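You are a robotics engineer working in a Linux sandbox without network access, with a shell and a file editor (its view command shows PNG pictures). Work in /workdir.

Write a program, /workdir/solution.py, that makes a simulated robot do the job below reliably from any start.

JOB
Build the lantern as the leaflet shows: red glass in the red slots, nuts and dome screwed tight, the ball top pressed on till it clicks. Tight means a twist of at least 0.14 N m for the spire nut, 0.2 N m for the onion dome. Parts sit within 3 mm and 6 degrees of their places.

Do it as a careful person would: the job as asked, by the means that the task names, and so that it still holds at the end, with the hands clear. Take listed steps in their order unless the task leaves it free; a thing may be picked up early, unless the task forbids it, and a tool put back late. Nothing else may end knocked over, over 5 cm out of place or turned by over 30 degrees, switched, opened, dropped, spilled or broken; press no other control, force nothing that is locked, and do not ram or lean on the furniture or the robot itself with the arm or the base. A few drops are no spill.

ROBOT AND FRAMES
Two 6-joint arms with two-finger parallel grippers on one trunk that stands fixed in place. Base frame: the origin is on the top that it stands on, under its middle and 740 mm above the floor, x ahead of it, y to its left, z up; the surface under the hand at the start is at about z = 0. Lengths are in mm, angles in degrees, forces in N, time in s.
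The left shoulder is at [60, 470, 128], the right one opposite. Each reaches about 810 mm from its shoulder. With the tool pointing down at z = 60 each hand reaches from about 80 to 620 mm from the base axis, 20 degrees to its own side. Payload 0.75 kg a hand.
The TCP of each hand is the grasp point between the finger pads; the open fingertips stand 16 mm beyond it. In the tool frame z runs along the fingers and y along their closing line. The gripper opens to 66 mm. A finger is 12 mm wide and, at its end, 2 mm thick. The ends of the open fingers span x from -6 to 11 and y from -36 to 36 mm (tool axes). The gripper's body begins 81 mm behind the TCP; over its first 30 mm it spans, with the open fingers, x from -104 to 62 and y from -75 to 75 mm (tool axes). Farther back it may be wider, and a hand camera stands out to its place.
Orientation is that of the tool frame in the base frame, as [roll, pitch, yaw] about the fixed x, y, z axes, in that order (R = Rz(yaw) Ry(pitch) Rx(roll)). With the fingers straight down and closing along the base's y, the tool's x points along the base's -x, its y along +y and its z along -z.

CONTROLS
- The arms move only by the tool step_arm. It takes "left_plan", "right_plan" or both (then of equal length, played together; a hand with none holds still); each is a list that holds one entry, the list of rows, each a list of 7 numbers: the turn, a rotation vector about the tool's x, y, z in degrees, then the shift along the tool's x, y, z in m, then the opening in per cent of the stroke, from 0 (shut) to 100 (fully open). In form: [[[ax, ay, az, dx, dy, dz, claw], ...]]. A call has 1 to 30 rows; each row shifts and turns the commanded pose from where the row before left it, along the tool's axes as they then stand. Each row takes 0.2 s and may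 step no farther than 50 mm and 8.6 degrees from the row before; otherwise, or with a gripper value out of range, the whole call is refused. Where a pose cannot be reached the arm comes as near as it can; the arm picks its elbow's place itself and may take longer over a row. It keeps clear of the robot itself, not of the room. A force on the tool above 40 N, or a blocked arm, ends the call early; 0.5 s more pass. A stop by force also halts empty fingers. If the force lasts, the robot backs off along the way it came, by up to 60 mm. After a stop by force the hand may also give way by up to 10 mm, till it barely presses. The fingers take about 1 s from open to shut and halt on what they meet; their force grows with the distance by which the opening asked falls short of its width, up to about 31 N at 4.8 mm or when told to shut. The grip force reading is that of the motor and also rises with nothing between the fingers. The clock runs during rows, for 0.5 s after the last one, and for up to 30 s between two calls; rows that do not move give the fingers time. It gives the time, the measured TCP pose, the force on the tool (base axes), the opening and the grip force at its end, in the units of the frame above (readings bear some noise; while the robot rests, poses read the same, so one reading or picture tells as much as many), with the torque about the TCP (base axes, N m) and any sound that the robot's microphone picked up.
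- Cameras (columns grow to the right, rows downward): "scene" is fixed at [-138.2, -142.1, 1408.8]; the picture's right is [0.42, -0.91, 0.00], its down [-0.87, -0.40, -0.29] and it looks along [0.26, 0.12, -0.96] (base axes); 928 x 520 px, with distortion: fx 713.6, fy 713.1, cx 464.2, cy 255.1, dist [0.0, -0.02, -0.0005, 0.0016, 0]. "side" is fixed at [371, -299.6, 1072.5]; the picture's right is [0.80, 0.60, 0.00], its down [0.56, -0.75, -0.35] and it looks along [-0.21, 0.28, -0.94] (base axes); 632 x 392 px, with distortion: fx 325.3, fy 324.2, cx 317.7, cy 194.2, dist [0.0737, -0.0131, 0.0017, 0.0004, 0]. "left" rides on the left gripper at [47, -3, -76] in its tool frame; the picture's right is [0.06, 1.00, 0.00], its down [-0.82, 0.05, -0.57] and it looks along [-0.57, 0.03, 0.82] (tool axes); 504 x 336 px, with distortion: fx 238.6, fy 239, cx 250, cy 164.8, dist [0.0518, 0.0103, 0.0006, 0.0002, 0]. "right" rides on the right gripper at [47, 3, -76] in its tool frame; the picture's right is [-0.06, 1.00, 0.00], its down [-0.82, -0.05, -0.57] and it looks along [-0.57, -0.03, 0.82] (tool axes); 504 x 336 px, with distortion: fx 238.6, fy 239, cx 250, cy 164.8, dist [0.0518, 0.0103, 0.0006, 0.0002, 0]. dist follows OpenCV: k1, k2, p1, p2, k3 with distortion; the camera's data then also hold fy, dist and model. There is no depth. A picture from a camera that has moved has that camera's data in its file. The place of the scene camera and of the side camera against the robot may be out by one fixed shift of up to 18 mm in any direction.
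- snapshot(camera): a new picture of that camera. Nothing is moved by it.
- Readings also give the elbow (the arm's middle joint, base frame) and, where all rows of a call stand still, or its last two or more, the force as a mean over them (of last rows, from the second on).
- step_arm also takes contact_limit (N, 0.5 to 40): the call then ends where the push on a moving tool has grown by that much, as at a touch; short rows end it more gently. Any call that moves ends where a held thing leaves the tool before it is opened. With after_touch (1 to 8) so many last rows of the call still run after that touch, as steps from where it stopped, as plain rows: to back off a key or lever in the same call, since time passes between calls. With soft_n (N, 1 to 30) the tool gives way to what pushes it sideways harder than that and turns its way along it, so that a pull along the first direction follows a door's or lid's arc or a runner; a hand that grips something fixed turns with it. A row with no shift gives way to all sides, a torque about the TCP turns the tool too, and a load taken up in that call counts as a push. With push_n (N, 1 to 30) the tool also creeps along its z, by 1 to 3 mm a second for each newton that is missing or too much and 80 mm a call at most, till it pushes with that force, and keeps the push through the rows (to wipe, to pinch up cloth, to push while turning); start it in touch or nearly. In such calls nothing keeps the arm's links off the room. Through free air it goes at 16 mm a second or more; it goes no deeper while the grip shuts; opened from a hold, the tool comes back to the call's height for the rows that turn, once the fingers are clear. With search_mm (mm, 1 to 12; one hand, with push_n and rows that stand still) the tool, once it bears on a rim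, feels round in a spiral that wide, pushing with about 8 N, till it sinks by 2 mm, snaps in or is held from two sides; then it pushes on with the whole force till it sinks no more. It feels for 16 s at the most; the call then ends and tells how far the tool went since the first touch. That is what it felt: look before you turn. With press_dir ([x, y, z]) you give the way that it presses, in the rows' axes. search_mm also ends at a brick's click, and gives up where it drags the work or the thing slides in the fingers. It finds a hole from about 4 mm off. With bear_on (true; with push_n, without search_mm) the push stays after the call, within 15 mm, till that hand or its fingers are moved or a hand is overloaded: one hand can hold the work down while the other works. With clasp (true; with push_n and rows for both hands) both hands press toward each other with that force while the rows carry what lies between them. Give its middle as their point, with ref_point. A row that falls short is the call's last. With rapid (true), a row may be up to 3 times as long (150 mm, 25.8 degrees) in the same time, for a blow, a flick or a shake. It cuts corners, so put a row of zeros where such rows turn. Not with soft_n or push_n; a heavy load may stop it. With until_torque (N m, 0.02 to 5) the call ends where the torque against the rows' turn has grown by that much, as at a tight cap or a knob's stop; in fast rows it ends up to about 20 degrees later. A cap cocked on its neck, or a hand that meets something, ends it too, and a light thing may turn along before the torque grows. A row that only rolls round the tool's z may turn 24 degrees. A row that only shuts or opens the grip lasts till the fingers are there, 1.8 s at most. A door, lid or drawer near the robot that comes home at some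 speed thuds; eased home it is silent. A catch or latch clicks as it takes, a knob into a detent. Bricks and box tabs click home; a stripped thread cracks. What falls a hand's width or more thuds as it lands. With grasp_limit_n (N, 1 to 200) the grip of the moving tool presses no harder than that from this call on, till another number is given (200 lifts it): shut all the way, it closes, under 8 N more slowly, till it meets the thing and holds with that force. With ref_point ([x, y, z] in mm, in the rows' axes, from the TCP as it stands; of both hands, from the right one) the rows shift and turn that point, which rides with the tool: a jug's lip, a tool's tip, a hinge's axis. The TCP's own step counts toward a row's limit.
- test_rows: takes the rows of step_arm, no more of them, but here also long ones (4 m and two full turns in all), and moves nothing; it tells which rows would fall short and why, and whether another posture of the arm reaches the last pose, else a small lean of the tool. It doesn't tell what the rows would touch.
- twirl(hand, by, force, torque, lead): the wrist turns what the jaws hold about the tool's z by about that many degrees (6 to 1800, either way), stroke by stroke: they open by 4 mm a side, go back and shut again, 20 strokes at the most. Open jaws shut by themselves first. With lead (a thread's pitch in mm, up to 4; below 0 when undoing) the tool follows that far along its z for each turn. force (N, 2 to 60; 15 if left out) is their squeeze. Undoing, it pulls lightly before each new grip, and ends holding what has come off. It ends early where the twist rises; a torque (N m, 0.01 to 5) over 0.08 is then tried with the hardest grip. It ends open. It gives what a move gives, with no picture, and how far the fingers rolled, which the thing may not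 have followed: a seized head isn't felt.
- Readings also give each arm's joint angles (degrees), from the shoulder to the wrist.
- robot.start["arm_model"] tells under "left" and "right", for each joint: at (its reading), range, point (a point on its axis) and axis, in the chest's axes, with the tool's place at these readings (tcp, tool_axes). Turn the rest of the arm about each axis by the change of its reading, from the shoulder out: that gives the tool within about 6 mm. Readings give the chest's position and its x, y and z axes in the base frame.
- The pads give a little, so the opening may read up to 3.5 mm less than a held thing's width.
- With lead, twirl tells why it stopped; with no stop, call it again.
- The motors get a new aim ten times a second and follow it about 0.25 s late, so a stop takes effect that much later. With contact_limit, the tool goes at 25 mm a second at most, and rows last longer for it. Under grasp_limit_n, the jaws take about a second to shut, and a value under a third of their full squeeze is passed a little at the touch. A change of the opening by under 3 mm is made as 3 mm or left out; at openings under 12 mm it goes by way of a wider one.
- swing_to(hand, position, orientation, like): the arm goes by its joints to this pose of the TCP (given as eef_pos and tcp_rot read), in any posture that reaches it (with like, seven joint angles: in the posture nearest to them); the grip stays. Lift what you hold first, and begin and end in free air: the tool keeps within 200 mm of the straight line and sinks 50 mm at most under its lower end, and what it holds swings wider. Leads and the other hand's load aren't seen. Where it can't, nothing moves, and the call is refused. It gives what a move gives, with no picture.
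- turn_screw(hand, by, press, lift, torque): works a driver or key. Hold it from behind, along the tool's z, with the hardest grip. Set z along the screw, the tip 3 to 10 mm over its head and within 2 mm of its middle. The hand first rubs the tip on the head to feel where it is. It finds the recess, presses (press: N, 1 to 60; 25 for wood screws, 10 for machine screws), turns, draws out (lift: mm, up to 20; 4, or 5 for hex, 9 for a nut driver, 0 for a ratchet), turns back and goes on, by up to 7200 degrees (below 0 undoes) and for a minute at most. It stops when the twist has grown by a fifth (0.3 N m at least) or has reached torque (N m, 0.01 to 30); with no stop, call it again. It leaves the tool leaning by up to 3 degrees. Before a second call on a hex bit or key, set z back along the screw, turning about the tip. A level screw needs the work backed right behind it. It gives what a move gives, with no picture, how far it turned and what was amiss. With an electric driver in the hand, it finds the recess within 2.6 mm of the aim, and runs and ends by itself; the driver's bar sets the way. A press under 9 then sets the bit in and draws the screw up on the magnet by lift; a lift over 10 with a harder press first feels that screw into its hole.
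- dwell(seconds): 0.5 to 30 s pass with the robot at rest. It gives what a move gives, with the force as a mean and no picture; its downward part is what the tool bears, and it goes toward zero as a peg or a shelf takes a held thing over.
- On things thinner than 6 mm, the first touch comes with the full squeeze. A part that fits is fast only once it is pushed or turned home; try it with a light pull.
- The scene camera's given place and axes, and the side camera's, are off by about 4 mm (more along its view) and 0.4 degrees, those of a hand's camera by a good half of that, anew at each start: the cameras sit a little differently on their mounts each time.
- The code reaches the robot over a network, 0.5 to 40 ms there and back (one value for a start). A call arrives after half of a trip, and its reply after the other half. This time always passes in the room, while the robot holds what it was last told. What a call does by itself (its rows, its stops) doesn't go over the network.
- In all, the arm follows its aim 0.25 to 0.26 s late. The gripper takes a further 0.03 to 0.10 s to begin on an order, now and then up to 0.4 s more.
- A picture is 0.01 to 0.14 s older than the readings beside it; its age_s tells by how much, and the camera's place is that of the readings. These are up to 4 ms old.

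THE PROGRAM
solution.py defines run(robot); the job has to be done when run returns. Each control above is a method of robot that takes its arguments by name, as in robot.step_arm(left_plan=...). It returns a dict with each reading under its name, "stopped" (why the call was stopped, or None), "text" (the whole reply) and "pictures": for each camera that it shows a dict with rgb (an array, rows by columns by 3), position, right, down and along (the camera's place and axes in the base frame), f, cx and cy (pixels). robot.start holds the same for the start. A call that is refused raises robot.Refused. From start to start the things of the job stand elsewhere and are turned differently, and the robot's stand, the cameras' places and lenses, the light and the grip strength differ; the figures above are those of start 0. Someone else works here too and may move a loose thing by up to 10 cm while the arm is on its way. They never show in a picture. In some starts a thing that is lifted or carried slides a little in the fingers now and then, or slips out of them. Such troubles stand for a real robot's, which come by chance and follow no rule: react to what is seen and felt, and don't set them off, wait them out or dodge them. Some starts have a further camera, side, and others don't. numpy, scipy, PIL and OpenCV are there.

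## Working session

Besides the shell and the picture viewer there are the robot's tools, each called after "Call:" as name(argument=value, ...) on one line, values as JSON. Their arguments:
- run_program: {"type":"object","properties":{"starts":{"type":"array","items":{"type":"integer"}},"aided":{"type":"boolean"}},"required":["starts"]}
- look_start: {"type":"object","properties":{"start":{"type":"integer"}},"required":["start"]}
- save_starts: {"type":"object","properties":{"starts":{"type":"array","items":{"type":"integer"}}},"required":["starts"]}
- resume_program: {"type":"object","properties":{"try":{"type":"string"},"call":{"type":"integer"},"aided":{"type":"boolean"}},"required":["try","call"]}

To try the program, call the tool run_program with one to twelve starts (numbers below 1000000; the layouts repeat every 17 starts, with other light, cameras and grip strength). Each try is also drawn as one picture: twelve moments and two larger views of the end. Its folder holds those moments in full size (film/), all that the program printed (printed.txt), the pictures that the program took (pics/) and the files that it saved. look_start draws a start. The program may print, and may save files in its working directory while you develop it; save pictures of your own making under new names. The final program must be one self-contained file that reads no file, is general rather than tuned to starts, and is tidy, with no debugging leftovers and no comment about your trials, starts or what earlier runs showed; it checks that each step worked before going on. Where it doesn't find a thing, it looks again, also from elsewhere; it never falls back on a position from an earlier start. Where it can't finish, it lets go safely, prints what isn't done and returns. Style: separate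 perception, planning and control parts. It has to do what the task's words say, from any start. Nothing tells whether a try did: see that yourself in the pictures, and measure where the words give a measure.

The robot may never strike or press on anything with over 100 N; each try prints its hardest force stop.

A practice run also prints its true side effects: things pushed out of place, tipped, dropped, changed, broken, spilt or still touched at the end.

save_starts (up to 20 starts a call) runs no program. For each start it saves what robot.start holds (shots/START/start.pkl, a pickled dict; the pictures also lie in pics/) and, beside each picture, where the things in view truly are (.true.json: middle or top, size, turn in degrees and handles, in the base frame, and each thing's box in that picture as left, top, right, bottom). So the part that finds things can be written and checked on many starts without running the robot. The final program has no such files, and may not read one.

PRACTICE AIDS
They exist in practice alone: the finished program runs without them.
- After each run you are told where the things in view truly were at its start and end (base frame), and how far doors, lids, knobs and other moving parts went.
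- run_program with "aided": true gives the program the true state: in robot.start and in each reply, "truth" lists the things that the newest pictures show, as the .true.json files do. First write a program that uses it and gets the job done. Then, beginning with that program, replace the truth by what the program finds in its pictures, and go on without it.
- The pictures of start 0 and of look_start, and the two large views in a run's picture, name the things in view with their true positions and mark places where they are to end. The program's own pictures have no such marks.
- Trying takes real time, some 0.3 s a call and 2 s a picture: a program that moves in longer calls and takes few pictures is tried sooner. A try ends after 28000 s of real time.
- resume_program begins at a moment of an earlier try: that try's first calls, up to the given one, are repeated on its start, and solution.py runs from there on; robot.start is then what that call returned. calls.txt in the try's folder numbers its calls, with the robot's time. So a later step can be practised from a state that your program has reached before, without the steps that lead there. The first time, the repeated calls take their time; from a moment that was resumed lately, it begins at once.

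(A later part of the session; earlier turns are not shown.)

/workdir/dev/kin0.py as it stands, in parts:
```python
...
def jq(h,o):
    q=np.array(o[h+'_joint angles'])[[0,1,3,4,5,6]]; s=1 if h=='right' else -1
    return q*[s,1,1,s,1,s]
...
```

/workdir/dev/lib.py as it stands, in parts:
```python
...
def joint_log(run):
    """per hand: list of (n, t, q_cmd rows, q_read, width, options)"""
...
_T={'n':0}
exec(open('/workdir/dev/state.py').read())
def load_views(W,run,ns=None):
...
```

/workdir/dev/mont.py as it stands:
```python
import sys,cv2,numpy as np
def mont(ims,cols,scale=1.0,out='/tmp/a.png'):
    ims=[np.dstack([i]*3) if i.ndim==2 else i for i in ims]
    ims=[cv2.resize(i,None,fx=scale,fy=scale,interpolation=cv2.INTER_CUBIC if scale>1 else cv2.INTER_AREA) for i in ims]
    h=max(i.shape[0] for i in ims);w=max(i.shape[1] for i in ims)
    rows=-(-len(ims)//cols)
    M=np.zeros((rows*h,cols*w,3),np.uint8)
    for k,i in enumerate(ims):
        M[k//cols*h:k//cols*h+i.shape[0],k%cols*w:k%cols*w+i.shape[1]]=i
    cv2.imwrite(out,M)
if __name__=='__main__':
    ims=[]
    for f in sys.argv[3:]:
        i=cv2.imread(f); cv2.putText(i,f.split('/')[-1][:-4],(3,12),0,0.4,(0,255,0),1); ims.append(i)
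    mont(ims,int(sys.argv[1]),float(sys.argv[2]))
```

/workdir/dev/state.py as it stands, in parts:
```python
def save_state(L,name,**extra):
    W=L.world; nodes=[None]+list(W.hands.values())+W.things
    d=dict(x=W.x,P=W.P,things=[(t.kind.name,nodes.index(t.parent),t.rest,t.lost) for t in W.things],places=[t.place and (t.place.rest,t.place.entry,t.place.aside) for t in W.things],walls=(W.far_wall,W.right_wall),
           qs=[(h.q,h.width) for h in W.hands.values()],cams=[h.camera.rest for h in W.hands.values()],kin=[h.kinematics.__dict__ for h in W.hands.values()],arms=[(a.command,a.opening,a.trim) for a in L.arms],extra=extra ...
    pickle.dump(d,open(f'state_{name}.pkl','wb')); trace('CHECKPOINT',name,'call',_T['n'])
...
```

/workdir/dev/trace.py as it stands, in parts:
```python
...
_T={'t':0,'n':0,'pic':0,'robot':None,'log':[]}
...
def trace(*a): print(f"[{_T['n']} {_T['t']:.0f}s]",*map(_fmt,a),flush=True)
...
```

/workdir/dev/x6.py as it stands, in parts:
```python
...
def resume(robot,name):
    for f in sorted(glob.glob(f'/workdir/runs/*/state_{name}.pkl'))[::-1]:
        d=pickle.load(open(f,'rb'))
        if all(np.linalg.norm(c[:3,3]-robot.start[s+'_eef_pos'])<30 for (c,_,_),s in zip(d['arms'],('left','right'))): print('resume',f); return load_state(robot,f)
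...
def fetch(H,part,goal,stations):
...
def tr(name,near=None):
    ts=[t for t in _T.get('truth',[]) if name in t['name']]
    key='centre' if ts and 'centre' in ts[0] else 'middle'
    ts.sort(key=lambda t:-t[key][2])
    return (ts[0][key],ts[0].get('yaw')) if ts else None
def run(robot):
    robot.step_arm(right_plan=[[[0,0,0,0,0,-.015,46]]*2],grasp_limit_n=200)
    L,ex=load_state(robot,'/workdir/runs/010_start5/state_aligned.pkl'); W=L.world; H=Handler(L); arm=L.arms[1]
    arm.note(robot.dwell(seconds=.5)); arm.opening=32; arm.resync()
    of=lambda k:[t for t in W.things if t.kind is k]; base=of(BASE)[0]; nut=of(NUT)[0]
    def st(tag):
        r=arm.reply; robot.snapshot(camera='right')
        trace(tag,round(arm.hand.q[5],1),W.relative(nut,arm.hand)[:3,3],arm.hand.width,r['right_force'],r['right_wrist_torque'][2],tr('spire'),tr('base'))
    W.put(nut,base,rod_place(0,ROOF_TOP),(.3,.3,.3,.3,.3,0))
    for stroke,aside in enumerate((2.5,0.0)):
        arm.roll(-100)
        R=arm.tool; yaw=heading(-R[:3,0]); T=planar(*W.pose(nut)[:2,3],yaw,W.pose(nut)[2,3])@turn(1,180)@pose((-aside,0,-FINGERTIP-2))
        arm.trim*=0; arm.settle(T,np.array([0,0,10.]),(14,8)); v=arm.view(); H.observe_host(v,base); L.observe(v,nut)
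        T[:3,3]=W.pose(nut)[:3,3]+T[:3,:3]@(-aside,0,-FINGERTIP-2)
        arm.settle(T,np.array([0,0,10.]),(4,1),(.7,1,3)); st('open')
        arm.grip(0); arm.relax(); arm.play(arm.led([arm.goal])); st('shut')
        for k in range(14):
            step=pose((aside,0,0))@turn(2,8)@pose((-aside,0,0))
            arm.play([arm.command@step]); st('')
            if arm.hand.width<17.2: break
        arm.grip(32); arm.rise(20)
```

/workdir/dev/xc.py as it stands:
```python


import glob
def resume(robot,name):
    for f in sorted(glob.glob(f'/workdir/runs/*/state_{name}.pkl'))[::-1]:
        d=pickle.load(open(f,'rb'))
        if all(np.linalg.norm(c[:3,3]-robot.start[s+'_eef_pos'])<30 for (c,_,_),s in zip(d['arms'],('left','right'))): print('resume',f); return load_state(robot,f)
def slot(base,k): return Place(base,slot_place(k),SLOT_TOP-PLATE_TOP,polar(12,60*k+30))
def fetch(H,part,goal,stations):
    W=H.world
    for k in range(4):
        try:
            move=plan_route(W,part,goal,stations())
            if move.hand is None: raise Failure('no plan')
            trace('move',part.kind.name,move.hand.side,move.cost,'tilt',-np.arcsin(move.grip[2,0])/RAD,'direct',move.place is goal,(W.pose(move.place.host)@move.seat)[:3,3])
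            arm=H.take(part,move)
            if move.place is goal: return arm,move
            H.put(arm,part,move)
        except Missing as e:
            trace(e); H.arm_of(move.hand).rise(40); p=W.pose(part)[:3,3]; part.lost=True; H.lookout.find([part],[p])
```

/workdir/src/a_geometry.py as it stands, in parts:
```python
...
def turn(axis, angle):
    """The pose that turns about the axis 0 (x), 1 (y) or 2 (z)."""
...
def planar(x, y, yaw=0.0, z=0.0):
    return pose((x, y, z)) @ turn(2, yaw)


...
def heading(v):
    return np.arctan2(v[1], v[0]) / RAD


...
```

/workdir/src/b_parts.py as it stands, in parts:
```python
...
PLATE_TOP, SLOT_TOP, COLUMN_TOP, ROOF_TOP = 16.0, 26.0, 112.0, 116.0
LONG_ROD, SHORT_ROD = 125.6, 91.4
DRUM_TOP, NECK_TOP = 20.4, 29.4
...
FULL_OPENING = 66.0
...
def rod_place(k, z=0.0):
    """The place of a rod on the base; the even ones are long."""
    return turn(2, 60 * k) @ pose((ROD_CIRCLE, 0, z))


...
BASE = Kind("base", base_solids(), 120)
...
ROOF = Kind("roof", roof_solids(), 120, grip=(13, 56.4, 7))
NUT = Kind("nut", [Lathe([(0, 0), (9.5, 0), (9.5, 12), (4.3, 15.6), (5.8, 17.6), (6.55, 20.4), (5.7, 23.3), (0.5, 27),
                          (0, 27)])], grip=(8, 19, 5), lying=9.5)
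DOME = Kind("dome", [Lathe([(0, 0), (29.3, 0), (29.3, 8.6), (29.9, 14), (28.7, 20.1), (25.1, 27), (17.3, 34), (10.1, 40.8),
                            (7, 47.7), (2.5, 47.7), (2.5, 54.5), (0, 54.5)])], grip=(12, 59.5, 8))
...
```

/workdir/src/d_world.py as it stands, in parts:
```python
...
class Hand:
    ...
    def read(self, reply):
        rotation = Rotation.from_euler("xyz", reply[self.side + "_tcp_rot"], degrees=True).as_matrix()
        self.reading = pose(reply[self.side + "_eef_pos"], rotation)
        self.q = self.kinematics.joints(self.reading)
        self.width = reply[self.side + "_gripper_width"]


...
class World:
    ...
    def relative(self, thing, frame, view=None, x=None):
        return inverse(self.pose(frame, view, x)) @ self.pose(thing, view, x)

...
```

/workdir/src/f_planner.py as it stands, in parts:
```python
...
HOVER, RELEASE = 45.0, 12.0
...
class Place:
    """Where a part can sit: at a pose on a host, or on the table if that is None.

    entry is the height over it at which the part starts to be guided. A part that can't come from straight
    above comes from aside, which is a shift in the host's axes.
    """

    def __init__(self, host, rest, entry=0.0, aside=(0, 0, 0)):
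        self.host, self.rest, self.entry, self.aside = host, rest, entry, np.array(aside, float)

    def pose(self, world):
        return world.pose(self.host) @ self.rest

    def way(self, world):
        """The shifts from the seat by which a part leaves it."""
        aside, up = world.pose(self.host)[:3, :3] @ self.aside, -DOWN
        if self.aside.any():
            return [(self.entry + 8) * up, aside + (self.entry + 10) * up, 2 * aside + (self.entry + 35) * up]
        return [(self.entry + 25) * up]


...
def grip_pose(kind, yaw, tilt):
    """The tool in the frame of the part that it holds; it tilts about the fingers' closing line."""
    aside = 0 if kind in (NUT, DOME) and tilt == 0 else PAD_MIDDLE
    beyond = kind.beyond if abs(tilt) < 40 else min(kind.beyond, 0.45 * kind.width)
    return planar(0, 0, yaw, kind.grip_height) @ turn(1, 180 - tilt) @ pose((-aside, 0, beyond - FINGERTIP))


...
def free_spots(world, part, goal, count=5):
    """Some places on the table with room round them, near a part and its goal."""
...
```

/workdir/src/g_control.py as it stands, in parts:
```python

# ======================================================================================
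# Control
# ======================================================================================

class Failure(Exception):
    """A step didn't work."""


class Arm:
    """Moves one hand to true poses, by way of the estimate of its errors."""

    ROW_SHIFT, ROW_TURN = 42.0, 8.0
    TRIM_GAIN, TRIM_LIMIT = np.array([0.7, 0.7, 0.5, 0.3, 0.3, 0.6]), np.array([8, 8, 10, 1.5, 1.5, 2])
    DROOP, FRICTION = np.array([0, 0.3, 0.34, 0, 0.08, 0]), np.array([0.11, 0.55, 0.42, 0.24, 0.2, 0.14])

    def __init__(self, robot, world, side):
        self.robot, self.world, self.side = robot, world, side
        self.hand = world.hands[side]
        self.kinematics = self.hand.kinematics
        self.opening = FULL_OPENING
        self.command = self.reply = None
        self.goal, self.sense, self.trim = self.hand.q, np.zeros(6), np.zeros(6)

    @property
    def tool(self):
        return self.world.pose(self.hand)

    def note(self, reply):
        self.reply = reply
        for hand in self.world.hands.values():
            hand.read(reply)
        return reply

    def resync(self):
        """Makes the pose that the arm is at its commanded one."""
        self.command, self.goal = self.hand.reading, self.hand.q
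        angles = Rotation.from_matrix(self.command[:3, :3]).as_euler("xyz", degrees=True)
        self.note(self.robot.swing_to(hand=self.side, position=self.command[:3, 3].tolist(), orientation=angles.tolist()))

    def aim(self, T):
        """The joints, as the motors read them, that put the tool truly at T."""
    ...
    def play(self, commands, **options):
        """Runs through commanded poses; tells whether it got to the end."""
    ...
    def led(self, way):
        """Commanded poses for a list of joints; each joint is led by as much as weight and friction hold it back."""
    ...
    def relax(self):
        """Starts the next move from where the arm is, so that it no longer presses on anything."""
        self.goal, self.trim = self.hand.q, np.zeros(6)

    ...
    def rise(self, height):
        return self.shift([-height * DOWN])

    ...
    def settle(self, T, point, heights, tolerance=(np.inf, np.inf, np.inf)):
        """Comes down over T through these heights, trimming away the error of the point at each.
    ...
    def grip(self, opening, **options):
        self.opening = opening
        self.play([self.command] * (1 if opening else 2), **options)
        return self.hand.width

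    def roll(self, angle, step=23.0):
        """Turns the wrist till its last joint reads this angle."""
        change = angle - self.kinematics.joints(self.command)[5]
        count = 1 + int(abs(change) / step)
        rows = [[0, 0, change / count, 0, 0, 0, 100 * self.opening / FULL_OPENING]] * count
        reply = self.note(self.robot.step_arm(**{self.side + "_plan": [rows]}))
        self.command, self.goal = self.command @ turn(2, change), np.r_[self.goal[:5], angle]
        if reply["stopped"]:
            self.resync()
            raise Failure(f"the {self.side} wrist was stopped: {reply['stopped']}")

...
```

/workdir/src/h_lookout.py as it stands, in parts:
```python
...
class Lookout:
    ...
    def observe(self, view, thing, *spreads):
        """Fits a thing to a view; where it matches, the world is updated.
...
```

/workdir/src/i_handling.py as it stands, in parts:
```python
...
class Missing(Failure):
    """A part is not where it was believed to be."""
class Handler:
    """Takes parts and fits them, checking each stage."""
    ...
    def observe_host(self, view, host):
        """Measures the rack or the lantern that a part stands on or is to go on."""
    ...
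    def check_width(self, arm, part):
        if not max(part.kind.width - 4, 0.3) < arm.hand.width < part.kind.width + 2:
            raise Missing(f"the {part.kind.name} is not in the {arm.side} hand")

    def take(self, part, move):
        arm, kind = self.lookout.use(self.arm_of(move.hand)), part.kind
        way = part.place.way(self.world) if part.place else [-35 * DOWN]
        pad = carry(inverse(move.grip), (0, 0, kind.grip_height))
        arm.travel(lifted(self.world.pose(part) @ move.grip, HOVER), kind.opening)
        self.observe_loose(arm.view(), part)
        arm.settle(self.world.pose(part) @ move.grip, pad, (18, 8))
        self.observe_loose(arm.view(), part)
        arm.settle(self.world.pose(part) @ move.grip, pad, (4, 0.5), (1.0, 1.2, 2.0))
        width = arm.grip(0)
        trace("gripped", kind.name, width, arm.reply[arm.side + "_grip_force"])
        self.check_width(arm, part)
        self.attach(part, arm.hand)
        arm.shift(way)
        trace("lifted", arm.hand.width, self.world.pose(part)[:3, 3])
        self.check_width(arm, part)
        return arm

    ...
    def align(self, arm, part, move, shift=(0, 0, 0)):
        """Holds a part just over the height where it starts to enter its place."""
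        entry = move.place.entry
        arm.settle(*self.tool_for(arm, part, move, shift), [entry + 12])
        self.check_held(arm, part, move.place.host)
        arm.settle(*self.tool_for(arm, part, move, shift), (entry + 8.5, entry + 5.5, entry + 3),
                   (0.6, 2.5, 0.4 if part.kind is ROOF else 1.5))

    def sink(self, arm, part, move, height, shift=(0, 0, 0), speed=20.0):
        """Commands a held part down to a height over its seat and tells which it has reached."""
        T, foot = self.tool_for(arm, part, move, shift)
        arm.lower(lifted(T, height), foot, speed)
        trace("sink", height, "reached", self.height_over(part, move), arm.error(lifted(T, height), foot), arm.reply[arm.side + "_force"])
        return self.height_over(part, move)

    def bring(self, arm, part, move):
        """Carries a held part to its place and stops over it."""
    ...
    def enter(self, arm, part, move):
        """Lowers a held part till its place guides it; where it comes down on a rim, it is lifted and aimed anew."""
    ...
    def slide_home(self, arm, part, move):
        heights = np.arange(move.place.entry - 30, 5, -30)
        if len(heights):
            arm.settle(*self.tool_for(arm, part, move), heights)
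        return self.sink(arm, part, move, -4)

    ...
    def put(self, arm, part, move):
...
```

Call:
resume_program(try="012_start5", call=592, aided=true)

```text
start 5: the program ran to its end; ended at 803 s after 78 calls; force stops 0; side effects: none; picture: runs/014_start5/film.png
truly, at the start (base frame, mm): lantern base middle [247.0, -27.0, 63.0], turned -89.0 degrees; candle socket middle [512.0, -415.0, 14.0], turned 11.0 degrees; short candle middle [388.0, -121.0, 29.0], turned -100.0 degrees; lantern column middle [130.0, 351.0, 60.0], turned -62.0 degrees; pierced brass panel middle [373.0, 370.0, 59.0], turned -24.0 degrees; lantern column middle [153.0, 307.0, 60.0], turned -62.0 degrees; red glass panel middle [388.0, 221.0, 59.0], turned -24.0 degrees; lantern column middle [176.0, 263.0, 60.0], turned -62.0 degrees; pierced brass panel middle [378.0, 320.0, 59.0], turned -24.0 degrees; lantern column middle [199.0, 219.0, 60.0], turned -62.0 degrees; red glass panel middle [394.0, 171.0, 59.0], turned -24.0 degrees; lantern column middle [223.0, 174.0, 60.0], turned -62.0 degrees; pierced brass panel middle [383.0, 270.0, 59.0], turned -24.0 degrees; lantern column middle [246.0, 130.0, 60.0], turned -62.0 degrees; red glass panel middle [399.0, 121.0, 59.0], turned -24.0 degrees; lantern roof middle [261.0, -277.0, 14.0], turned -84.0 degrees
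truly, at the end (base frame, mm): lantern base middle [246.0, -26.0, 63.0], turned -90.0 degrees; candle socket middle [247.0, -25.0, 30.0], turned 174.0 degrees; short candle middle [247.0, -25.0, 57.0], turned -77.0 degrees; lantern column middle [193.0, 6.0, 64.0], turned -75.0 degrees; red glass panel middle [221.0, 21.0, 63.0], turned -150.0 degrees; pierced brass panel middle [193.0, -25.0, 63.0], turned -90.0 degrees; lantern column middle [193.0, -57.0, 64.0], turned -75.0 degrees; lantern roof middle [247.0, -25.0, 126.0], turned -90.0 degrees; spire nut middle [472.0, -130.0, 10.0], turned -58.0 degrees; spire nut middle [466.0, -74.0, 10.0], turned -21.0 degrees; spire nut middle [246.0, 36.0, 129.0], turned 78.0 degrees; onion dome middle [334.0, -436.0, 28.0], turned -180.0 degrees; ball top middle [526.0, -279.0, 11.0], turned -75.0 degrees; column board middle [188.0, 241.0, 14.0], turned -62.0 degrees; panel rack middle [385.0, 244.0, 13.0], turned -84.0 degrees; leaflet middle [629.0, -34.0, 133.0], turned -90.0 degrees
 0.20 ([246.0, 36.0, 129.0], 80.0) ([247.0, -26.0, 63.0], -89.0)
[596 786s] settle 14 [ 0.63 -0.94 -2.38 -0.52  0.06 -0.03] [0. 0. 0. 0. 0. 0.]
[597 787s] settle 8 [ 0.37 -0.51 -0.43 -0.05 -0.13 -0.15] [-0.44  0.66  1.19  0.16 -0.02  0.02]
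[598 787s] fit 598 base None
[598 787s] fit 598 roof match 0.63 n 215 cost 3.10 d [ 0.21 -0.09  0.03  0.11  0.11  0.13]
[598 787s] fit 598 nut match 0.78 n 94 cost 1.30 d [-0.    0.21 -0.22  0.2   0.03  0.01]
[599 788s] settle 4 [ 0.34  0.21  1.28  0.03 -0.25 -0.16] [-0.44  0.66  1.19  0.16 -0.02  0.02]
[600 789s] settle 1 [ 0.05  0.85  1.19  0.12 -0.27 -0.17] [-0.68  0.51  0.55  0.15  0.06  0.11]
[601 790s] settle 0.60 [-1.83  0.51 -1.19  0.23  0.21  0.22] [-0.72 -0.08 -0.05  0.11  0.14  0.21]
[602 790s] settle 0.20 [-0.68  0.28  0.4   0.17 -0.08  0.23] [ 0.57 -0.44  0.55  0.04  0.07  0.08]
[603 791s] settle -0.20 [ 0.44 -0.02  1.8   0.24 -0.2   0.03] [ 1.05 -0.63  0.35 -0.01  0.1  -0.06]
[604 792s] settle -0.60 [ 0.84 -0.22  2.2   0.24 -0.2  -0.07] [ 0.74 -0.62 -0.56 -0.08  0.16 -0.08]
[605 792s] open -99.30 [-0.9  -0.01 19.6 ] 31.70 [1.3, 6.6, 4.4] 0.02 ([246.0, 36.0, 129.0], 80.0) ([247.0, -26.0, 63.0], -89.0)
[608 794s] shut -99.30 [-0.61 -0.74 18.79] 18.20 [2.8, 10.0, 5.5] 0.01 ([246.0, 36.0, 129.0], 80.0) ([247.0, -26.0, 63.0], -89.0)
[610 795s]  -91.80 [-1.28 -0.78 18.68] 18.20 [1.8, 5.9, 3.8] 0.12 ([246.0, 36.0, 129.0], 80.0) ([247.0, -26.0, 63.0], -89.0)
[612 796s]  -84.10 [-1.61 -0.66 18.06] 17.80 [1.7, 3.1, 2.9] 0.22 ([246.0, 36.0, 129.0], 79.0) ([247.0, -26.0, 63.0], -89.0)
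[614 796s]  -76.10 [-1.81 -0.58 18.06] 17.80 [-1.7, -3.6, 0.1] 0.18 ([246.0, 36.0, 129.0], 79.0) ([247.0, -26.0, 63.0], -89.0)
[616 797s]  -67.80 [-2.03 -0.64 18.04] 17.80 [-6.7, -22.5, -9.4] 0.17 ([246.0, 36.0, 129.0], 79.0) ([247.0, -26.0, 63.0], -89.0)
[618 798s]  -60.10 [-2.3  -0.79 18.23] 17.80 [6.2, 13.6, 10.7] 0.22 ([246.0, 36.0, 129.0], 79.0) ([247.0, -26.0, 63.0], -89.0)
[620 798s]  -52.10 [-3.37 -0.67 17.91] 17.50 [4.0, 5.1, 8.9] 0.22 ([246.0, 36.0, 129.0], 79.0) ([247.0, -26.0, 63.0], -89.0)
[622 799s]  -44.40 [-4.32 -0.53 17.67] 17.50 [3.7, 6.9, 6.2] 0.22 ([246.0, 36.0, 129.0], 79.0) ([247.0, -26.0, 63.0], -89.0)
[624 800s]  -36.50 [-5.36 -0.64 17.82] 17.20 [6.5, 12.8, 13.3] 0.28 ([246.0, 36.0, 129.0], 79.0) ([247.0, -26.0, 63.0], -89.0)
[626 801s]  -28.30 [-6.17 -0.31 17.79] 16.50 [1.5, 2.4, 8.2] 0.20 ([246.0, 36.0, 130.0], 78.0) ([247.0, -26.0, 63.0], -89.0)
[628 803s] CHECKPOINT end call 628
[628 803s] real 124.72 cpu 1.92
```

```bash
cd /workdir && grep -v -E "settle|fit" runs/014_start5/printed.txt | cut -c1-170 | head -24
```

```text
[561 769s] open -100.30 [ 2.96  0.08 17.98] 30.40 [6.1, 17.2, 1.6] -0.09 ([246.0, 36.0, 130.0], 144.0) ([247.0, -26.0, 63.0], -89.0)
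[564 771s] shut -100.40 [ 1.98 -0.49 17.97] 17.80 [4.0, 10.9, 0.0] 0.01 ([246.0, 36.0, 130.0], 144.0) ([247.0, -26.0, 63.0], -89.0)
[566 772s]  -93.30 [ 1.83 -0.6  17.98] 17.80 [-2.3, -4.8, -4.6] 0.04 ([246.0, 36.0, 130.0], 137.0) ([247.0, -26.0, 63.0], -89.0)
[568 773s]  -85.10 [ 1.8  -0.67 17.98] 17.80 [-2.3, -4.0, -3.4] 0.07 ([246.0, 36.0, 130.0], 129.0) ([247.0, -26.0, 63.0], -89.0)
[570 774s]  -77.20 [ 1.74 -0.67 17.99] 17.80 [-1.6, -5.0, -4.3] 0.05 ([246.0, 36.0, 130.0], 121.0) ([247.0, -26.0, 63.0], -89.0)
[572 774s]  -69.10 [ 1.65 -1.02 18.09] 17.80 [-1.7, -4.2, -5.2] 0.03 ([246.0, 36.0, 130.0], 113.0) ([247.0, -26.0, 63.0], -89.0)
[574 775s]  -61.40 [ 1.58 -1.04 18.09] 17.80 [-7.3, -20.9, -13.1] 0.06 ([246.0, 36.0, 130.0], 105.0) ([247.0, -26.0, 63.0], -89.0)
[576 776s]  -53.40 [ 1.36 -1.06 18.18] 17.80 [-11.7, -32.1, -14.5] 0.19 ([246.0, 36.0, 129.0], 98.0) ([247.0, -26.0, 63.0], -89.0)
[578 777s]  -45.60 [ 1.24 -1.09 18.18] 17.80 [-4.4, -11.0, -7.5] 0.19 ([246.0, 36.0, 129.0], 90.0) ([247.0, -26.0, 63.0], -89.0)
[580 777s]  -37.70 [ 1.   -0.96 18.09] 17.80 [-5.8, -14.7, -8.4] 0.22 ([246.0, 36.0, 129.0], 85.0) ([247.0, -26.0, 63.0], -89.0)
[582 778s]  -29.50 [ 0.49 -0.85 18.08] 17.80 [-10.9, -30.2, -13.6] 0.16 ([246.0, 36.0, 129.0], 84.0) ([247.0, -26.0, 63.0], -89.0)
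[584 779s]  -22.00 [ 0.13 -0.81 17.97] 17.80 [0.6, 5.0, 0.4] 0.23 ([246.0, 36.0, 129.0], 81.0) ([247.0, -26.0, 63.0], -89.0)
[586 780s]  -13.90 [ 0.01 -0.83 17.97] 18.20 [4.6, 12.2, 0.4] 0.24 ([246.0, 36.0, 129.0], 80.0) ([247.0, -26.0, 63.0], -89.0)
[588 780s]  -5.80 [-0.17 -0.71 17.98] 18.20 [5.8, 13.3, 1.6] 0.13 ([246.0, 36.0, 129.0], 80.0) ([247.0, -26.0, 63.0], -89.0)
[590 781s]  2.30 [-0.48 -0.6  17.97] 17.80 [4.7, 11.4, 1.6] 0.16 ([246.0, 36.0, 129.0], 80.0) ([247.0, -26.0, 63.0], -89.0)
[592 782s]  10.10 [-0.52 -0.51 17.87] 17.80 [4.9, 13.1, 0.8] 0.20 ([246.0, 36.0, 129.0], 80.0) ([247.0, -26.0, 63.0], -89.0)
[605 792s] open -99.30 [-0.9  -0.01 19.6 ] 31.70 [1.3, 6.6, 4.4] 0.02 ([246.0, 36.0, 129.0], 80.0) ([247.0, -26.0, 63.0], -89.0)
[608 794s] shut -99.30 [-0.61 -0.74 18.79] 18.20 [2.8, 10.0, 5.5] 0.01 ([246.0, 36.0, 129.0], 80.0) ([247.0, -26.0, 63.0], -89.0)
[610 795s]  -91.80 [-1.28 -0.78 18.68] 18.20 [1.8, 5.9, 3.8] 0.12 ([246.0, 36.0, 129.0], 80.0) ([247.0, -26.0, 63.0], -89.0)
[612 796s]  -84.10 [-1.61 -0.66 18.06] 17.80 [1.7, 3.1, 2.9] 0.22 ([246.0, 36.0, 129.0], 79.0) ([247.0, -26.0, 63.0], -89.0)
[614 796s]  -76.10 [-1.81 -0.58 18.06] 17.80 [-1.7, -3.6, 0.1] 0.18 ([246.0, 36.0, 129.0], 79.0) ([247.0, -26.0, 63.0], -89.0)
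[616 797s]  -67.80 [-2.03 -0.64 18.04] 17.80 [-6.7, -22.5, -9.4] 0.17 ([246.0, 36.0, 129.0], 79.0) ([247.0, -26.0, 63.0], -89.0)
[618 798s]  -60.10 [-2.3  -0.79 18.23] 17.80 [6.2, 13.6, 10.7] 0.22 ([246.0, 36.0, 129.0], 79.0) ([247.0, -26.0, 63.0], -89.0)
[620 798s]  -52.10 [-3.37 -0.67 17.91] 17.50 [4.0, 5.1, 8.9] 0.22 ([246.0, 36.0, 129.0], 79.0) ([247.0, -26.0, 63.0], -89.0)
```

```bash
cd /workdir && python3 - <<'E'
import pickle,glob,numpy as np
pos,neg=[],[]
for f in glob.glob('runs/00[79]*/log.pkl')+glob.glob('runs/01[024]*/log.pkl'):
    prev={}
    for n,name,k,o in pickle.load(open(f,'rb')):
        for h in('left','right'):
            q=o[h+'_joint angles'][6]
            if h in prev and name=='step_arm' and o[h+'_grip_force']<1 and abs(q-prev[h])>5 and abs(abs(o[h+'_tcp_rot'][0])-180)<8 and abs(o[h+'_tcp_rot'][1])<8: (pos if q>prev[h] else neg).append(o[h+'_wrist_torque'][2])
            prev[h]=q
print(len(pos),np.mean(pos),np.std(pos),len(neg),np.mean(neg),np.std(neg))
f='src/f_planner.py'; s=open(f).read()
s=s.replace('''    entry is the height over it at which the part starts to be guided. A part that can't come from straight
    above comes from aside, which is a shift in the host's axes.
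    """

    def __init__(self, host, rest, entry=0.0, aside=(0, 0, 0)):
        self.host, self.rest, self.entry, self.aside = host, rest, entry, np.array(aside, float)
''','''    entry is the height over it at which the part starts to be guided, and stop that from which it has to be screwed or
    pressed home. A part that can't come from straight above comes from aside, which is a shift in the host's axes.
    """

    def __init__(self, host, rest, entry=0.0, aside=(0, 0, 0), stop=0.0):
        self.host, self.rest, self.entry, self.aside, self.stop = host, rest, entry, np.array(aside, float), stop
''')
open(f,'w').write(s)
f='src/i_handling.py'; s=open(f).read()
s=s.replace('''        entry = move.place.entry
        inside = max(entry - 4, 0.55 * entry)
''','''        entry, stop = move.place.entry, move.place.stop
        inside = max(entry - 4, 0.55 * entry + 0.45 * stop)
''')
s=s.replace("return self.sink(arm, part, move, -4)","return self.sink(arm, part, move, move.place.stop - 4)")
open(f,'w').write(s)
open('src/j_fastening.py','w').write('''
# ======================================================================================
# Skills: fastening
# ======================================================================================

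STROKE = 165.0


class Fastener:
    """Screws and presses parts home that sit at the start of their threads or pegs."""

    def __init__(self, handler):
        self.handler, self.lookout, self.world = handler, handler.lookout, handler.world

    def measure(self, arm, part):
        """The height of a part over its seat."""
        view = arm.view()
        self.handler.observe_host(view, part.parent)
        if not self.lookout.observe(view, part, np.diag([0.1, 0.1, 1.5, 0.1, 0.1, 0]) ** 2):
            raise Missing(f"the {part.kind.name} is not on the lantern")
        return (self.world.pose(part) - part.place.pose(self.world))[2, 3]

    def regrip(self, arm, part, roll, aside):
        """Lets go, turns the wrist back and takes the part anew, with its axis this far off the tool's."""
        arm.release(part.kind)
        arm.roll(roll)
        height = self.measure(arm, part)
        x, y, z = self.world.pose(part)[:3, 3]
        T = planar(x, y, heading(-arm.tool[:, 0]), z) @ grip_pose(part.kind, 0, 0) @ pose((-aside, 0, 0))
        arm.settle(T, np.array([0, 0, 10.0]), [0.5], (1.0, 2.0, 3.0))
        arm.grip(0)
        self.handler.check_width(arm, part)
        trace("regrip", height, self.world.relative(part, arm.hand)[:3, 3])
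        return height

    def run_down(self, arm, step):
        """One stroke; tells whether it ended at a rising twist."""
        for angle in np.arange(STROKE, arm.hand.q[5] + 5, -step)[::-1]:
            arm.roll(angle)
            trace("run", angle, arm.twist, arm.hand.width)
            if arm.twist > 0.12:
                return True
        return False

    def tighten(self, arm, aside):
        """Turns on till the pads slip; tells the twist at which they do."""
        twists = []
        arm.relax()
        arm.play(arm.led([arm.goal]))
        for _ in range(8):
            arm.play([arm.command @ pose((aside, 0, 0)) @ turn(2, 8) @ pose((-aside, 0, 0))])
            twists.append(arm.twist)
        trace("tighten", np.array(twists), arm.hand.width)
        return np.mean(twists[-4:])

    def screw(self, arm, part, move):
        self.run_down(arm, 46)
        self.world.put(part, move.place.host, move.place.rest, (0.5, 0.5, 1.5, 0.3, 0.3, 0))
        part.place, self.world.x[part.index[2]] = move.place, move.place.stop
        for _ in range(14):
            self.regrip(arm, part, -STROKE, 0.3)
            if self.run_down(arm, 46):
                self.regrip(arm, part, 0.0, 2.8)
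                if self.tighten(arm, 2.8) > 0.14:
                    break
        arm.release(part.kind)
        arm.rise(HOVER)
        trace("screwed", self.measure(arm, part))
''')
f='src/g_control.py'; s=open(f).read()
s=s.replace('''    def roll(self, angle''','''    def release(self, kind):
        """Stops pressing and opens just enough to be clear of a part."""
        self.relax()
        self.opening = min(kind.width + RELEASE, FULL_OPENING)
        self.play(self.led([self.goal] * 3))

    def roll(self, angle''')
s=s.replace('''    def note(self, reply):''','''    @property
    def twist(self):
        """The torque against a clockwise turn of the upright tool."""
        return self.reply[self.side + "_wrist_torque"][2]

    def note(self, reply):''')
open(f,'w').write(s)
f='src/i_handling.py'; s=open(f).read()
s=s.replace('''        arm.relax()
        arm.opening = min(part.kind.width + RELEASE, FULL_OPENING)
        arm.play(arm.led([arm.goal] * 3))
''','''        arm.release(part.kind)
''')
open(f,'w').write(s)
f='dev/state.py'; s=open(f).read()
s=s.replace("t.place.entry,t.place.aside)","t.place.entry,t.place.aside,t.place.stop)")
open(f,'w').write(s)
s=open('dev/x6.py').read(); open('dev/xc.py','w').write(s[:s.index('def run(robot)')])
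E
cat dev/xc.py > dev/x6.py && cat >> dev/x6.py <<'E'
def run(robot):
    L,ex=resume(robot,'roof'); W=L.world; H=Handler(L); F=Fastener(H)
    of=lambda k:[t for t in W.things if t.kind is k]; base=of(BASE)[0]; roof=of(ROOF)[0]
    for k,nut in enumerate(of(NUT)):
        goal=Place(base,rod_place(2*k,ROOF_TOP),LONG_ROD-ROOF_TOP,stop=5.2)
        arm,move=fetch(H,nut,goal,lambda:free_spots(W,nut,goal)); H.bring(arm,nut,move); H.enter(arm,nut,move); H.slide_home(arm,nut,move)
        F.screw(arm,nut,move); trace('TRUE',[(t['centre'],t['yaw']) for t in _T['truth'] if 'spire' in t['name'] or 'base' in t['name']])
    save_state(L,'nuts',**ex)
    dome=of(DOME)[0]; goal=Place(roof,planar(0,0,0,DRUM_TOP),NECK_TOP-DRUM_TOP,stop=5)
    arm,move=fetch(H,dome,goal,lambda:free_spots(W,dome,goal)); H.bring(arm,dome,move); H.align(arm,dome,move)
    save_state(L,'domeover',seat=move.seat,**ex)
    for h in (7,4,1,-2): H.sink(arm,dome,move,h)
    arm.view(); trace(tr('onion'))
E
python3 dev/build.py dev/x6.py dev/state.py dev/trace.py
```

```text
25 0.0027999999999999995 0.03053129541961821 32 -0.0175 0.033726843908080104
```

Call:
resume_program(try="010_start5", call=513, aided=true)

```text
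start 5: the program ran to its end; ended at 1351 s after 669 calls; force stops 0; side effects: ln dome is still touched; picture: runs/015_start5/film.png
truly, at the start (base frame, mm): lantern base middle [247.0, -27.0, 63.0], turned -89.0 degrees; candle socket middle [512.0, -415.0, 14.0], turned 11.0 degrees; short candle middle [388.0, -121.0, 29.0], turned -100.0 degrees; lantern column middle [130.0, 351.0, 60.0], turned -62.0 degrees; pierced brass panel middle [373.0, 370.0, 59.0], turned -24.0 degrees; lantern column middle [153.0, 307.0, 60.0], turned -62.0 degrees; red glass panel middle [388.0, 221.0, 59.0], turned -24.0 degrees; lantern column middle [176.0, 263.0, 60.0], turned -62.0 degrees; pierced brass panel middle [378.0, 320.0, 59.0], turned -24.0 degrees; lantern column middle [199.0, 219.0, 60.0], turned -62.0 degrees; red glass panel middle [394.0, 171.0, 59.0], turned -24.0 degrees; lantern column middle [223.0, 174.0, 60.0], turned -62.0 degrees; pierced brass panel middle [383.0, 270.0, 59.0], turned -24.0 degrees; lantern column middle [246.0, 130.0, 60.0], turned -62.0 degrees; red glass panel middle [399.0, 121.0, 59.0], turned -24.0 degrees; lantern roof middle [261.0, -277.0, 14.0], turned -84.0 degrees
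truly, at the end (base frame, mm): lantern base middle [247.0, -27.0, 63.0], turned -90.0 degrees; candle socket middle [247.0, -26.0, 30.0], turned 175.0 degrees; short candle middle [247.0, -26.0, 57.0], turned -76.0 degrees; lantern column middle [247.0, 36.0, 64.0], turned -12.0 degrees; pierced brass panel middle [272.0, 18.0, 63.0], turned -30.0 degrees; lantern column middle [193.0, 4.0, 64.0], turned -74.0 degrees; red glass panel middle [221.0, 20.0, 63.0], turned -150.0 degrees; lantern column middle [300.0, 5.0, 64.0], turned -59.0 degrees; pierced brass panel middle [193.0, -26.0, 63.0], turned -90.0 degrees; lantern column middle [193.0, -59.0, 64.0], turned -74.0 degrees; red glass panel middle [303.0, -26.0, 63.0], turned -90.0 degrees; lantern column middle [301.0, -57.0, 64.0], turned -76.0 degrees; pierced brass panel middle [273.0, -73.0, 63.0], turned -150.0 degrees; lantern column middle [247.0, -89.0, 64.0], turned -73.0 degrees; red glass panel middle [221.0, -73.0, 63.0], turned -30.0 degrees; lantern roof middle [247.0, -26.0, 126.0], turned -90.0 degrees
-1.59  0.34  0.03  0.94] [0. 0. 0. 0. 0. 0.]
[1158 1329s] settle 8 [ 2.34 -1.59 -1.75  0.01 -0.07  0.91] [-7.58 -0.54  0.8  -0.1  -0.01 -0.56]
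[1159 1329s] fit 1159 dome match 0.70 n 276 cost 1.17 d [-0.06 -0.1   0.21  0.08 -0.31  0.27]
[1160 1330s] settle 4 [ 3.1  -1.2  -0.43  0.02  0.03  0.63] [-7.58 -0.54  0.8  -0.1  -0.01 -0.56]
[1161 1331s] settle 0.50 [ 2.8   0.2  -0.35  0.02  0.03  0.62] [-8.    0.3   1.01 -0.11 -0.02 -0.94]
[1162 1332s] settle 0.10 [ 2.48  0.1  -0.36 -0.07  0.14  0.22] [-8.    0.16  1.18 -0.12 -0.02 -1.32]
[1163 1333s] settle -0.30 [ 2.28  0.1  -0.26 -0.07  0.14  0.22] [-8.    0.09  1.36 -0.1  -0.07 -1.45]
[1164 1333s] settle -0.70 [ 1.72 -0.12 -1.65  0.03 -0.06 -0.19] [-8.    0.03  1.5  -0.08 -0.11 -1.59]
[1165 1334s] settle -1.10 [ 1.42 -0.12 -1.46  0.03 -0.06 -0.29] [-8.    0.11  2.32 -0.08 -0.09 -1.48]
[1166 1336s] gripped dome 57.40 23.30
[1167 1337s] lifted 57.40 [ 347.44 -435.46   33.08]
[1169 1342s] settle 21.00 [ 0.62 -2.62  8.7   0.98 -0.36  1.01] [0. 0. 0. 0. 0. 0.]
[1170 1342s] fit 1170 base None
[1170 1342s] fit 1170 roof match 0.84 n 103 cost 1.43 d [-0.08 -0.03 -0.21  0.02 -0.01 -0.11]
[1170 1342s] fit 1170 dome match 0.65 n 289 cost 0.65 d [ 0.34  0.13  0.11 -0.2  -0.47 -0.  ]
[1170 1342s] held True 57.40 [ 0.33  0.08  0.09 -0.2  -0.47 -0.  ] spread 0.31
[1171 1343s] settle 17.50 [-1.09 -1.35  0.16  0.51  0.27  1.08] [0. 0. 0. 0. 0. 0.]
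[1172 1344s] settle 14.50 [ 1.06 -2.22 -2.92 -0.4   0.12  0.69] [ 0.76  0.95 -0.08 -0.15 -0.08 -0.65]
[1173 1345s] settle 12.00 [ 0.98 -0.67 -1.91 -0.23  0.03  0.18] [ 0.02  2.5   1.38 -0.03 -0.12 -1.06]
[1174 1346s] settle 11.60 [-0.    0.78 -0.29 -0.06 -0.06  0.18] [-0.66  2.97  2.33  0.04 -0.13 -1.17]
[1175 1346s] settle 11.20 [-0.02  0.9   0.21 -0.01  0.02  0.18] [-0.66  2.42  2.48  0.06 -0.11 -1.28]
[1176 1347s] settle 10.80 [-0.65  0.83 -0.98  0.04  0.11 -0.12] [-0.64  1.79  2.37  0.06 -0.11 -1.39]
[1177 1348s] settle 10.40 [-0.27 -0.19 -0.49 -0.05  0.17 -0.22] [-0.19  1.21  2.86  0.05 -0.15 -1.32]
[1177 1348s] CHECKPOINT domeover call 1177
[1178 1348s] sink 7 reached 7.32 [-0.25 -0.16  0.32  0.04  0.11 -0.23] [8.8, 22.2, 4.0]
[1179 1349s] sink 4 reached 5.53 [-0.21  0.    1.53  0.21  0.01 -0.24] [9.7, 20.9, 6.8]
[1180 1350s] sink 1 reached 5.46 [-0.17  0.03  4.46  0.6  -0.11 -0.15] [6.2, 18.4, 10.2]
[1181 1351s] sink -2 reached 5.48 [-0.12  0.11  7.48  0.86 -0.26 -0.16] [2.1, 7.8, 6.5]
[1182 1351s] None
[1182 1351s] CHECKPOINT end call 1182
[1182 1351s] real 1623.91 cpu 40.00
```

```bash
cd /workdir; grep -E "move|gripped|sink|placed|held|not |stopped|REPLY|regrip|tighten|screwed|TRUE|CHECK|fit.*dome" runs/015_start5/printed.txt | cut -c1-150 | head -90; grep "] run" runs/015_start5/printed.txt | awk '{s+=$5;q+=$5*$5;n++} END{print n,s/n,sqrt(q/n-(s/n)^2)}'
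```

```text
[513 0s] move nut right 1.72 tilt -42.00 direct False [ 395.   -200.      0.33]
[521 650s] gripped nut 18.20 23.50
[525 657s] held True 18.20 [-0.73 -0.07  0.01  0.05  0.04  0.02] spread 0.48
[533 663s] sink -2 reached 0.64 [-0.33 -0.56  2.64 -0.23 -0.13  0.03] [-4.8, -7.1, 5.3]
[536 666s] placed nut True [ 0.38  0.03  0.02  0.05 -0.12 -0.  ]
[536 666s] move nut right 3.21 tilt 0.00 direct True [252.52  35.9  115.81]
[544 675s] gripped nut 18.20 22.80
[548 680s] held True 18.20 [-0.06 -0.16  0.64  1.51  1.36 -0.  ] spread 0.48
[556 687s] sink 3.60 reached 6.34 [-0.39  0.21  2.74  0.07 -0.05 -0.02] [12.1, 32.2, 8.1]
[557 688s] sink 1.20 reached 6.35 [-0.38  0.24  5.15  0.15 -0.1  -0.03] [11.5, 28.1, 9.1]
[567 700s] regrip 4.77 [ 0.5  -0.17 19.39]
[584 718s] regrip 4.24 [ 1.23  0.1  18.76]
[599 736s] regrip 3.41 [-0.09  0.16 19.82]
[615 753s] regrip 2.51 [-0.02  0.25 18.99]
[632 772s] regrip 1.78 [-0.46 -0.   18.92]
[648 791s] regrip 0.59 [ 0.13  0.05 18.58]
[664 808s] regrip -0.09 [-0.37  0.2  20.09]
[672 816s] regrip -1.23 [ 3.3  -0.19 19.11]
[681 822s] tighten [0.16 0.17 0.21 0.16 0.14 0.15 0.19 0.21] 17.80
[684 825s] screwed -0.88
[684 825s] TRUE [([247.0, -26.0, 63.0], -89.0)]
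[684 825s] move nut right 1.47 tilt -90.00 direct False [ 374.62 -160.53    9.5 ]
[696 840s] gripped nut 18.20 22.70
[700 846s] held True 18.20 [ 0.68 -0.03 -0.58  0.07 -2.02  0.  ] spread 0.43
[708 852s] sink -2 reached -1.61 [-0.53 -0.68  0.39  0.02 -0.08  0.  ] [3.3, 2.1, 5.7]
[711 855s] placed nut True [ 0.36  4.27  1.07 -1.24  0.03 -0.  ]
[711 855s] move nut right 5.50 tilt -58.00 direct False [ 365.   -170.      2.94]
[719 865s] gripped nut 17.80 23.30
[723 872s] held True 17.80 [-0.48 -0.05 -0.25 -0.19 -1.29 -0.06] spread 0.45
[727 875s] sink -2 reached -0.47 [-0.01 -0.05  1.53  0.22 -0.33  0.02] [4.4, 0.7, 6.3]
[730 878s] placed nut True [-2.23 -1.05  0.11  0.03 -0.05 -0.  ]
[730 878s] move nut right 1.96 tilt 0.00 direct True [199.73 -57.38 115.91]
[738 888s] gripped nut 17.80 22.70
[742 893s] held True 17.80 [ 0.02 -0.24  0.16 -1.46  0.56 -0.  ] spread 0.47
[750 900s] sink 3.60 reached 6.03 [-0.38 -0.08  2.43 -0.08 -0.12  0.14] [2.4, 4.2, 11.4]
[751 900s] sink 1.20 reached 6.03 [-0.38 -0.08  4.83 -0.08 -0.12  0.14] [3.6, 9.0, 16.4]
[761 912s] regrip 4.67 [ 0.12  0.17 19.24]
[777 930s] regrip 3.98 [ 1.13  0.17 18.29]
[794 948s] regrip 3.12 [ 1.93  0.11 18.87]
[811 966s] regrip 2.37 [ 0.99  0.33 18.73]
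[827 984s] regrip 1.35 [ 0.84  0.45 17.66]
[840 999s] regrip 0.42 [ 0.02  0.23 17.81]
[857 1017s] regrip -0.54 [-0.86  0.27 18.04]
[865 1025s] regrip -0.59 [ 2.27 -0.64 18.9 ]
[874 1031s] tighten [0.21 0.19 0.19 0.17 0.03 0.17 0.1  0.22] 17.80
[881 1039s] regrip -0.70 [-0.18  0.36 19.4 ]
[890 1047s] regrip -0.71 [ 3.16 -0.25 18.58]
[899 1053s] tighten [0.2  0.14 0.22 0.15 0.09 0.13 0.15 0.13] 17.80
[906 1061s] regrip -0.80 [-0.01  0.44 18.47]
[915 1069s] regrip -0.39 [ 3.94 -0.48 18.15]
[924 1076s] tighten [0.19 0.11 0.21 0.15 0.1  0.2  0.13 0.11] 17.80
[930 1083s] regrip -0.66 [ 0.17  0.23 18.96]
[938 1090s] regrip -0.48 [ 2.83 -0.38 18.73]
[947 1097s] tighten [0.2  0.15 0.23 0.16 0.09 0.19 0.17 0.14] 17.80
[950 1099s] screwed -0.04
[950 1099s] TRUE [([247.0, -26.0, 63.0], -89.0)]
[950 1099s] move nut right 1.57 tilt -90.00 direct False [ 374.39 -145.3     9.5 ]
[958 1112s] gripped nut 17.80 23.00
[962 1118s] held True 17.80 [ 1.34  0.19 -0.8   0.3  -2.59  0.  ] spread 0.43
[966 1122s] sink -2 reached -0.55 [ 0.23  0.62  1.45  0.17 -0.29  0.24] [3.0, 2.5, 6.3]
[969 1124s] placed nut True [ 0.37  4.32 -0.92 -2.07  0.03 -0.  ]
[969 1124s] move nut right 5.09 tilt -58.00 direct False [ 365.   -170.      2.94]
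[977 1135s] gripped nut 18.20 22.60
[981 1142s] held True 18.20 [-0.33 -0.06  0.18 -0.04 -0.96 -0.01] spread 0.47
[989 1148s] sink -2 reached -0.21 [-0.06 -0.09  1.79  0.06 -0.07  0.42] [-9.8, -4.6, 4.1]
[992 1150s] placed nut True [-2.31 -0.36  0.07  0.11 -0.09 -0.  ]
[992 1150s] move nut right 2.30 tilt 0.00 direct True [307.22 -56.62 116.27]
[1001 1161s] gripped nut 17.80 23.20
[1005 1165s] held True 17.80 [ 0.04 -0.44  0.27 -1.27  0.29  0.  ] spread 0.48
[1012 1171s] sink 3.60 reached 6.01 [-0.2   0.6   2.41  0.18 -0.26  0.11] [8.5, 12.8, 15.4]
[1013 1172s] sink 1.20 reached 6.02 [-0.19  0.62  4.82  0.27 -0.31  0.11] [5.3, 9.8, 16.4]
[1023 1184s] regrip 4.62 [ 0.43  0.52 17.89]
[1039 1201s] regrip 3.81 [ 0.34  0.32 21.19]
[1052 1217s] regrip 2.56 [ 0.76  0.26 17.14]
[1067 1234s] regrip 1.78 [ 0.27 -0.09 19.08]
[1080 1249s] regrip 1.08 [ 0.41 -0.01 18.1 ]
[1097 1268s] regrip 0.20 [ 1.02 -0.06 18.94]
[1113 1286s] regrip -0.90 [-0.06  0.43 17.53]
[1120 1293s] regrip -0.36 [ 2.82 -0.44 18.04]
[1129 1299s] tighten [0.21 0.17 0.12 0.21 0.14 0.12 0.1  0.2 ] 17.80
[1135 1306s] regrip -0.96 [ 0.35 -0.07 18.02]
[1142 1313s] regrip -0.54 [ 2.65 -0.19 19.2 ]
[1151 1320s] tighten [0.16 0.19 0.15 0.18 0.25 0.13 0.16 0.21] 17.80
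[1154 1322s] screwed -0.05
[1154 1322s] TRUE [([247.0, -27.0, 63.0], -90.0)]
[1154 1322s] CHECKPOINT nuts call 1154
[1154 1322s] move dome right 1.12 tilt 0.00 direct True [252.8  -25.26 131.71]
[1156 1327s] fit 1156 dome match 0.84 n 200 cost 5.18 d [-0.67 -0.68  0.68 -0.2   0.07 -0.08]
[1159 1329s] fit 1159 dome match 0.70 n 276 cost 1.17 d [-0.06 -0.1   0.21  0.08 -0.31  0.27]
[1166 1336s] gripped dome 57.40 23.30
166 0.0475301 0.0390001
```

```bash
cd /workdir/dev && export OMP_NUM_THREADS=1 OPENBLAS_NUM_THREADS=1 && cat > t25.py <<'E'
from lib import *
for run in ('014_start5','015_start5'):
    out,W=joint_log(run); rows=[]
    for n,t,qs,q,w,o in out['right']:
        R=Rotation.from_euler('xyz',o['right_tcp_rot'],degrees=True).as_matrix(); tz=-np.array(o['right_wrist_torque'])@R[:,2]; d=qs[-1][5]-qs[0][5]
        if abs(d)>5 and abs(qs[-1][0]-qs[0][0])<1: rows.append((n,d,qs[-1][5]-q[5],tz,o['right_wrist_torque'][2],w,o['right_grip_force']))
    r=np.array(rows)
    for name,m in (('back',r[:,1]<0),('run',(r[:,1]>20)&(r[:,6]>5)&(r[:,3]<.13)),('slip',(r[:,1]>0)&(r[:,1]<9)&(r[:,6]>5)&(r[:,0]>(577 if run<'015' else 0)))):
        if m.any(): print(run,name,m.sum(),'lag',r[m,2].mean().round(2),r[m,2].std().round(2),'tool',r[m,3].mean().round(3),r[m,3].std().round(3),'base',r[m,4].mean().round(3),r[m,4].std().round(3))
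    print(r[m][:,2].round(1))
for n,t,qs,q,w,o in out['right']:
    if 1155<=n<=1172: print(n,qs[-1],q-qs[-1],o['right_force'])
E
python3 t25.py
```

```text
014_start5 back 1 lag -0.66 0.0 tool 0.016 0.0 base 0.01 0.0
014_start5 slip 16 lag 0.94 0.18 tool 0.198 0.043 base 0.198 0.041
[1.  0.8 1.2 1.1 1.  0.8 1.  0.6 0.9 0.9 0.6 0.9 0.9 1.1 1.3 1. ]Traceback (most recent call last):
  File "/workdir/dev/t25.py", line 8, in <module>
    for name,m in (('back',r[:,1]<0),('run',(r[:,1]>20)&(r[:,6]>5)&(r[:,3]<.13)),('slip',(r[:,1]>0)&(r[:,1]<9)&(r[:,6]>5)&(r[:,0]>(577 if run<'015' else 0)))):
                           ~^^^^^
IndexError: too many indices for array: array is 1-dimensional, but 2 were indexed
```

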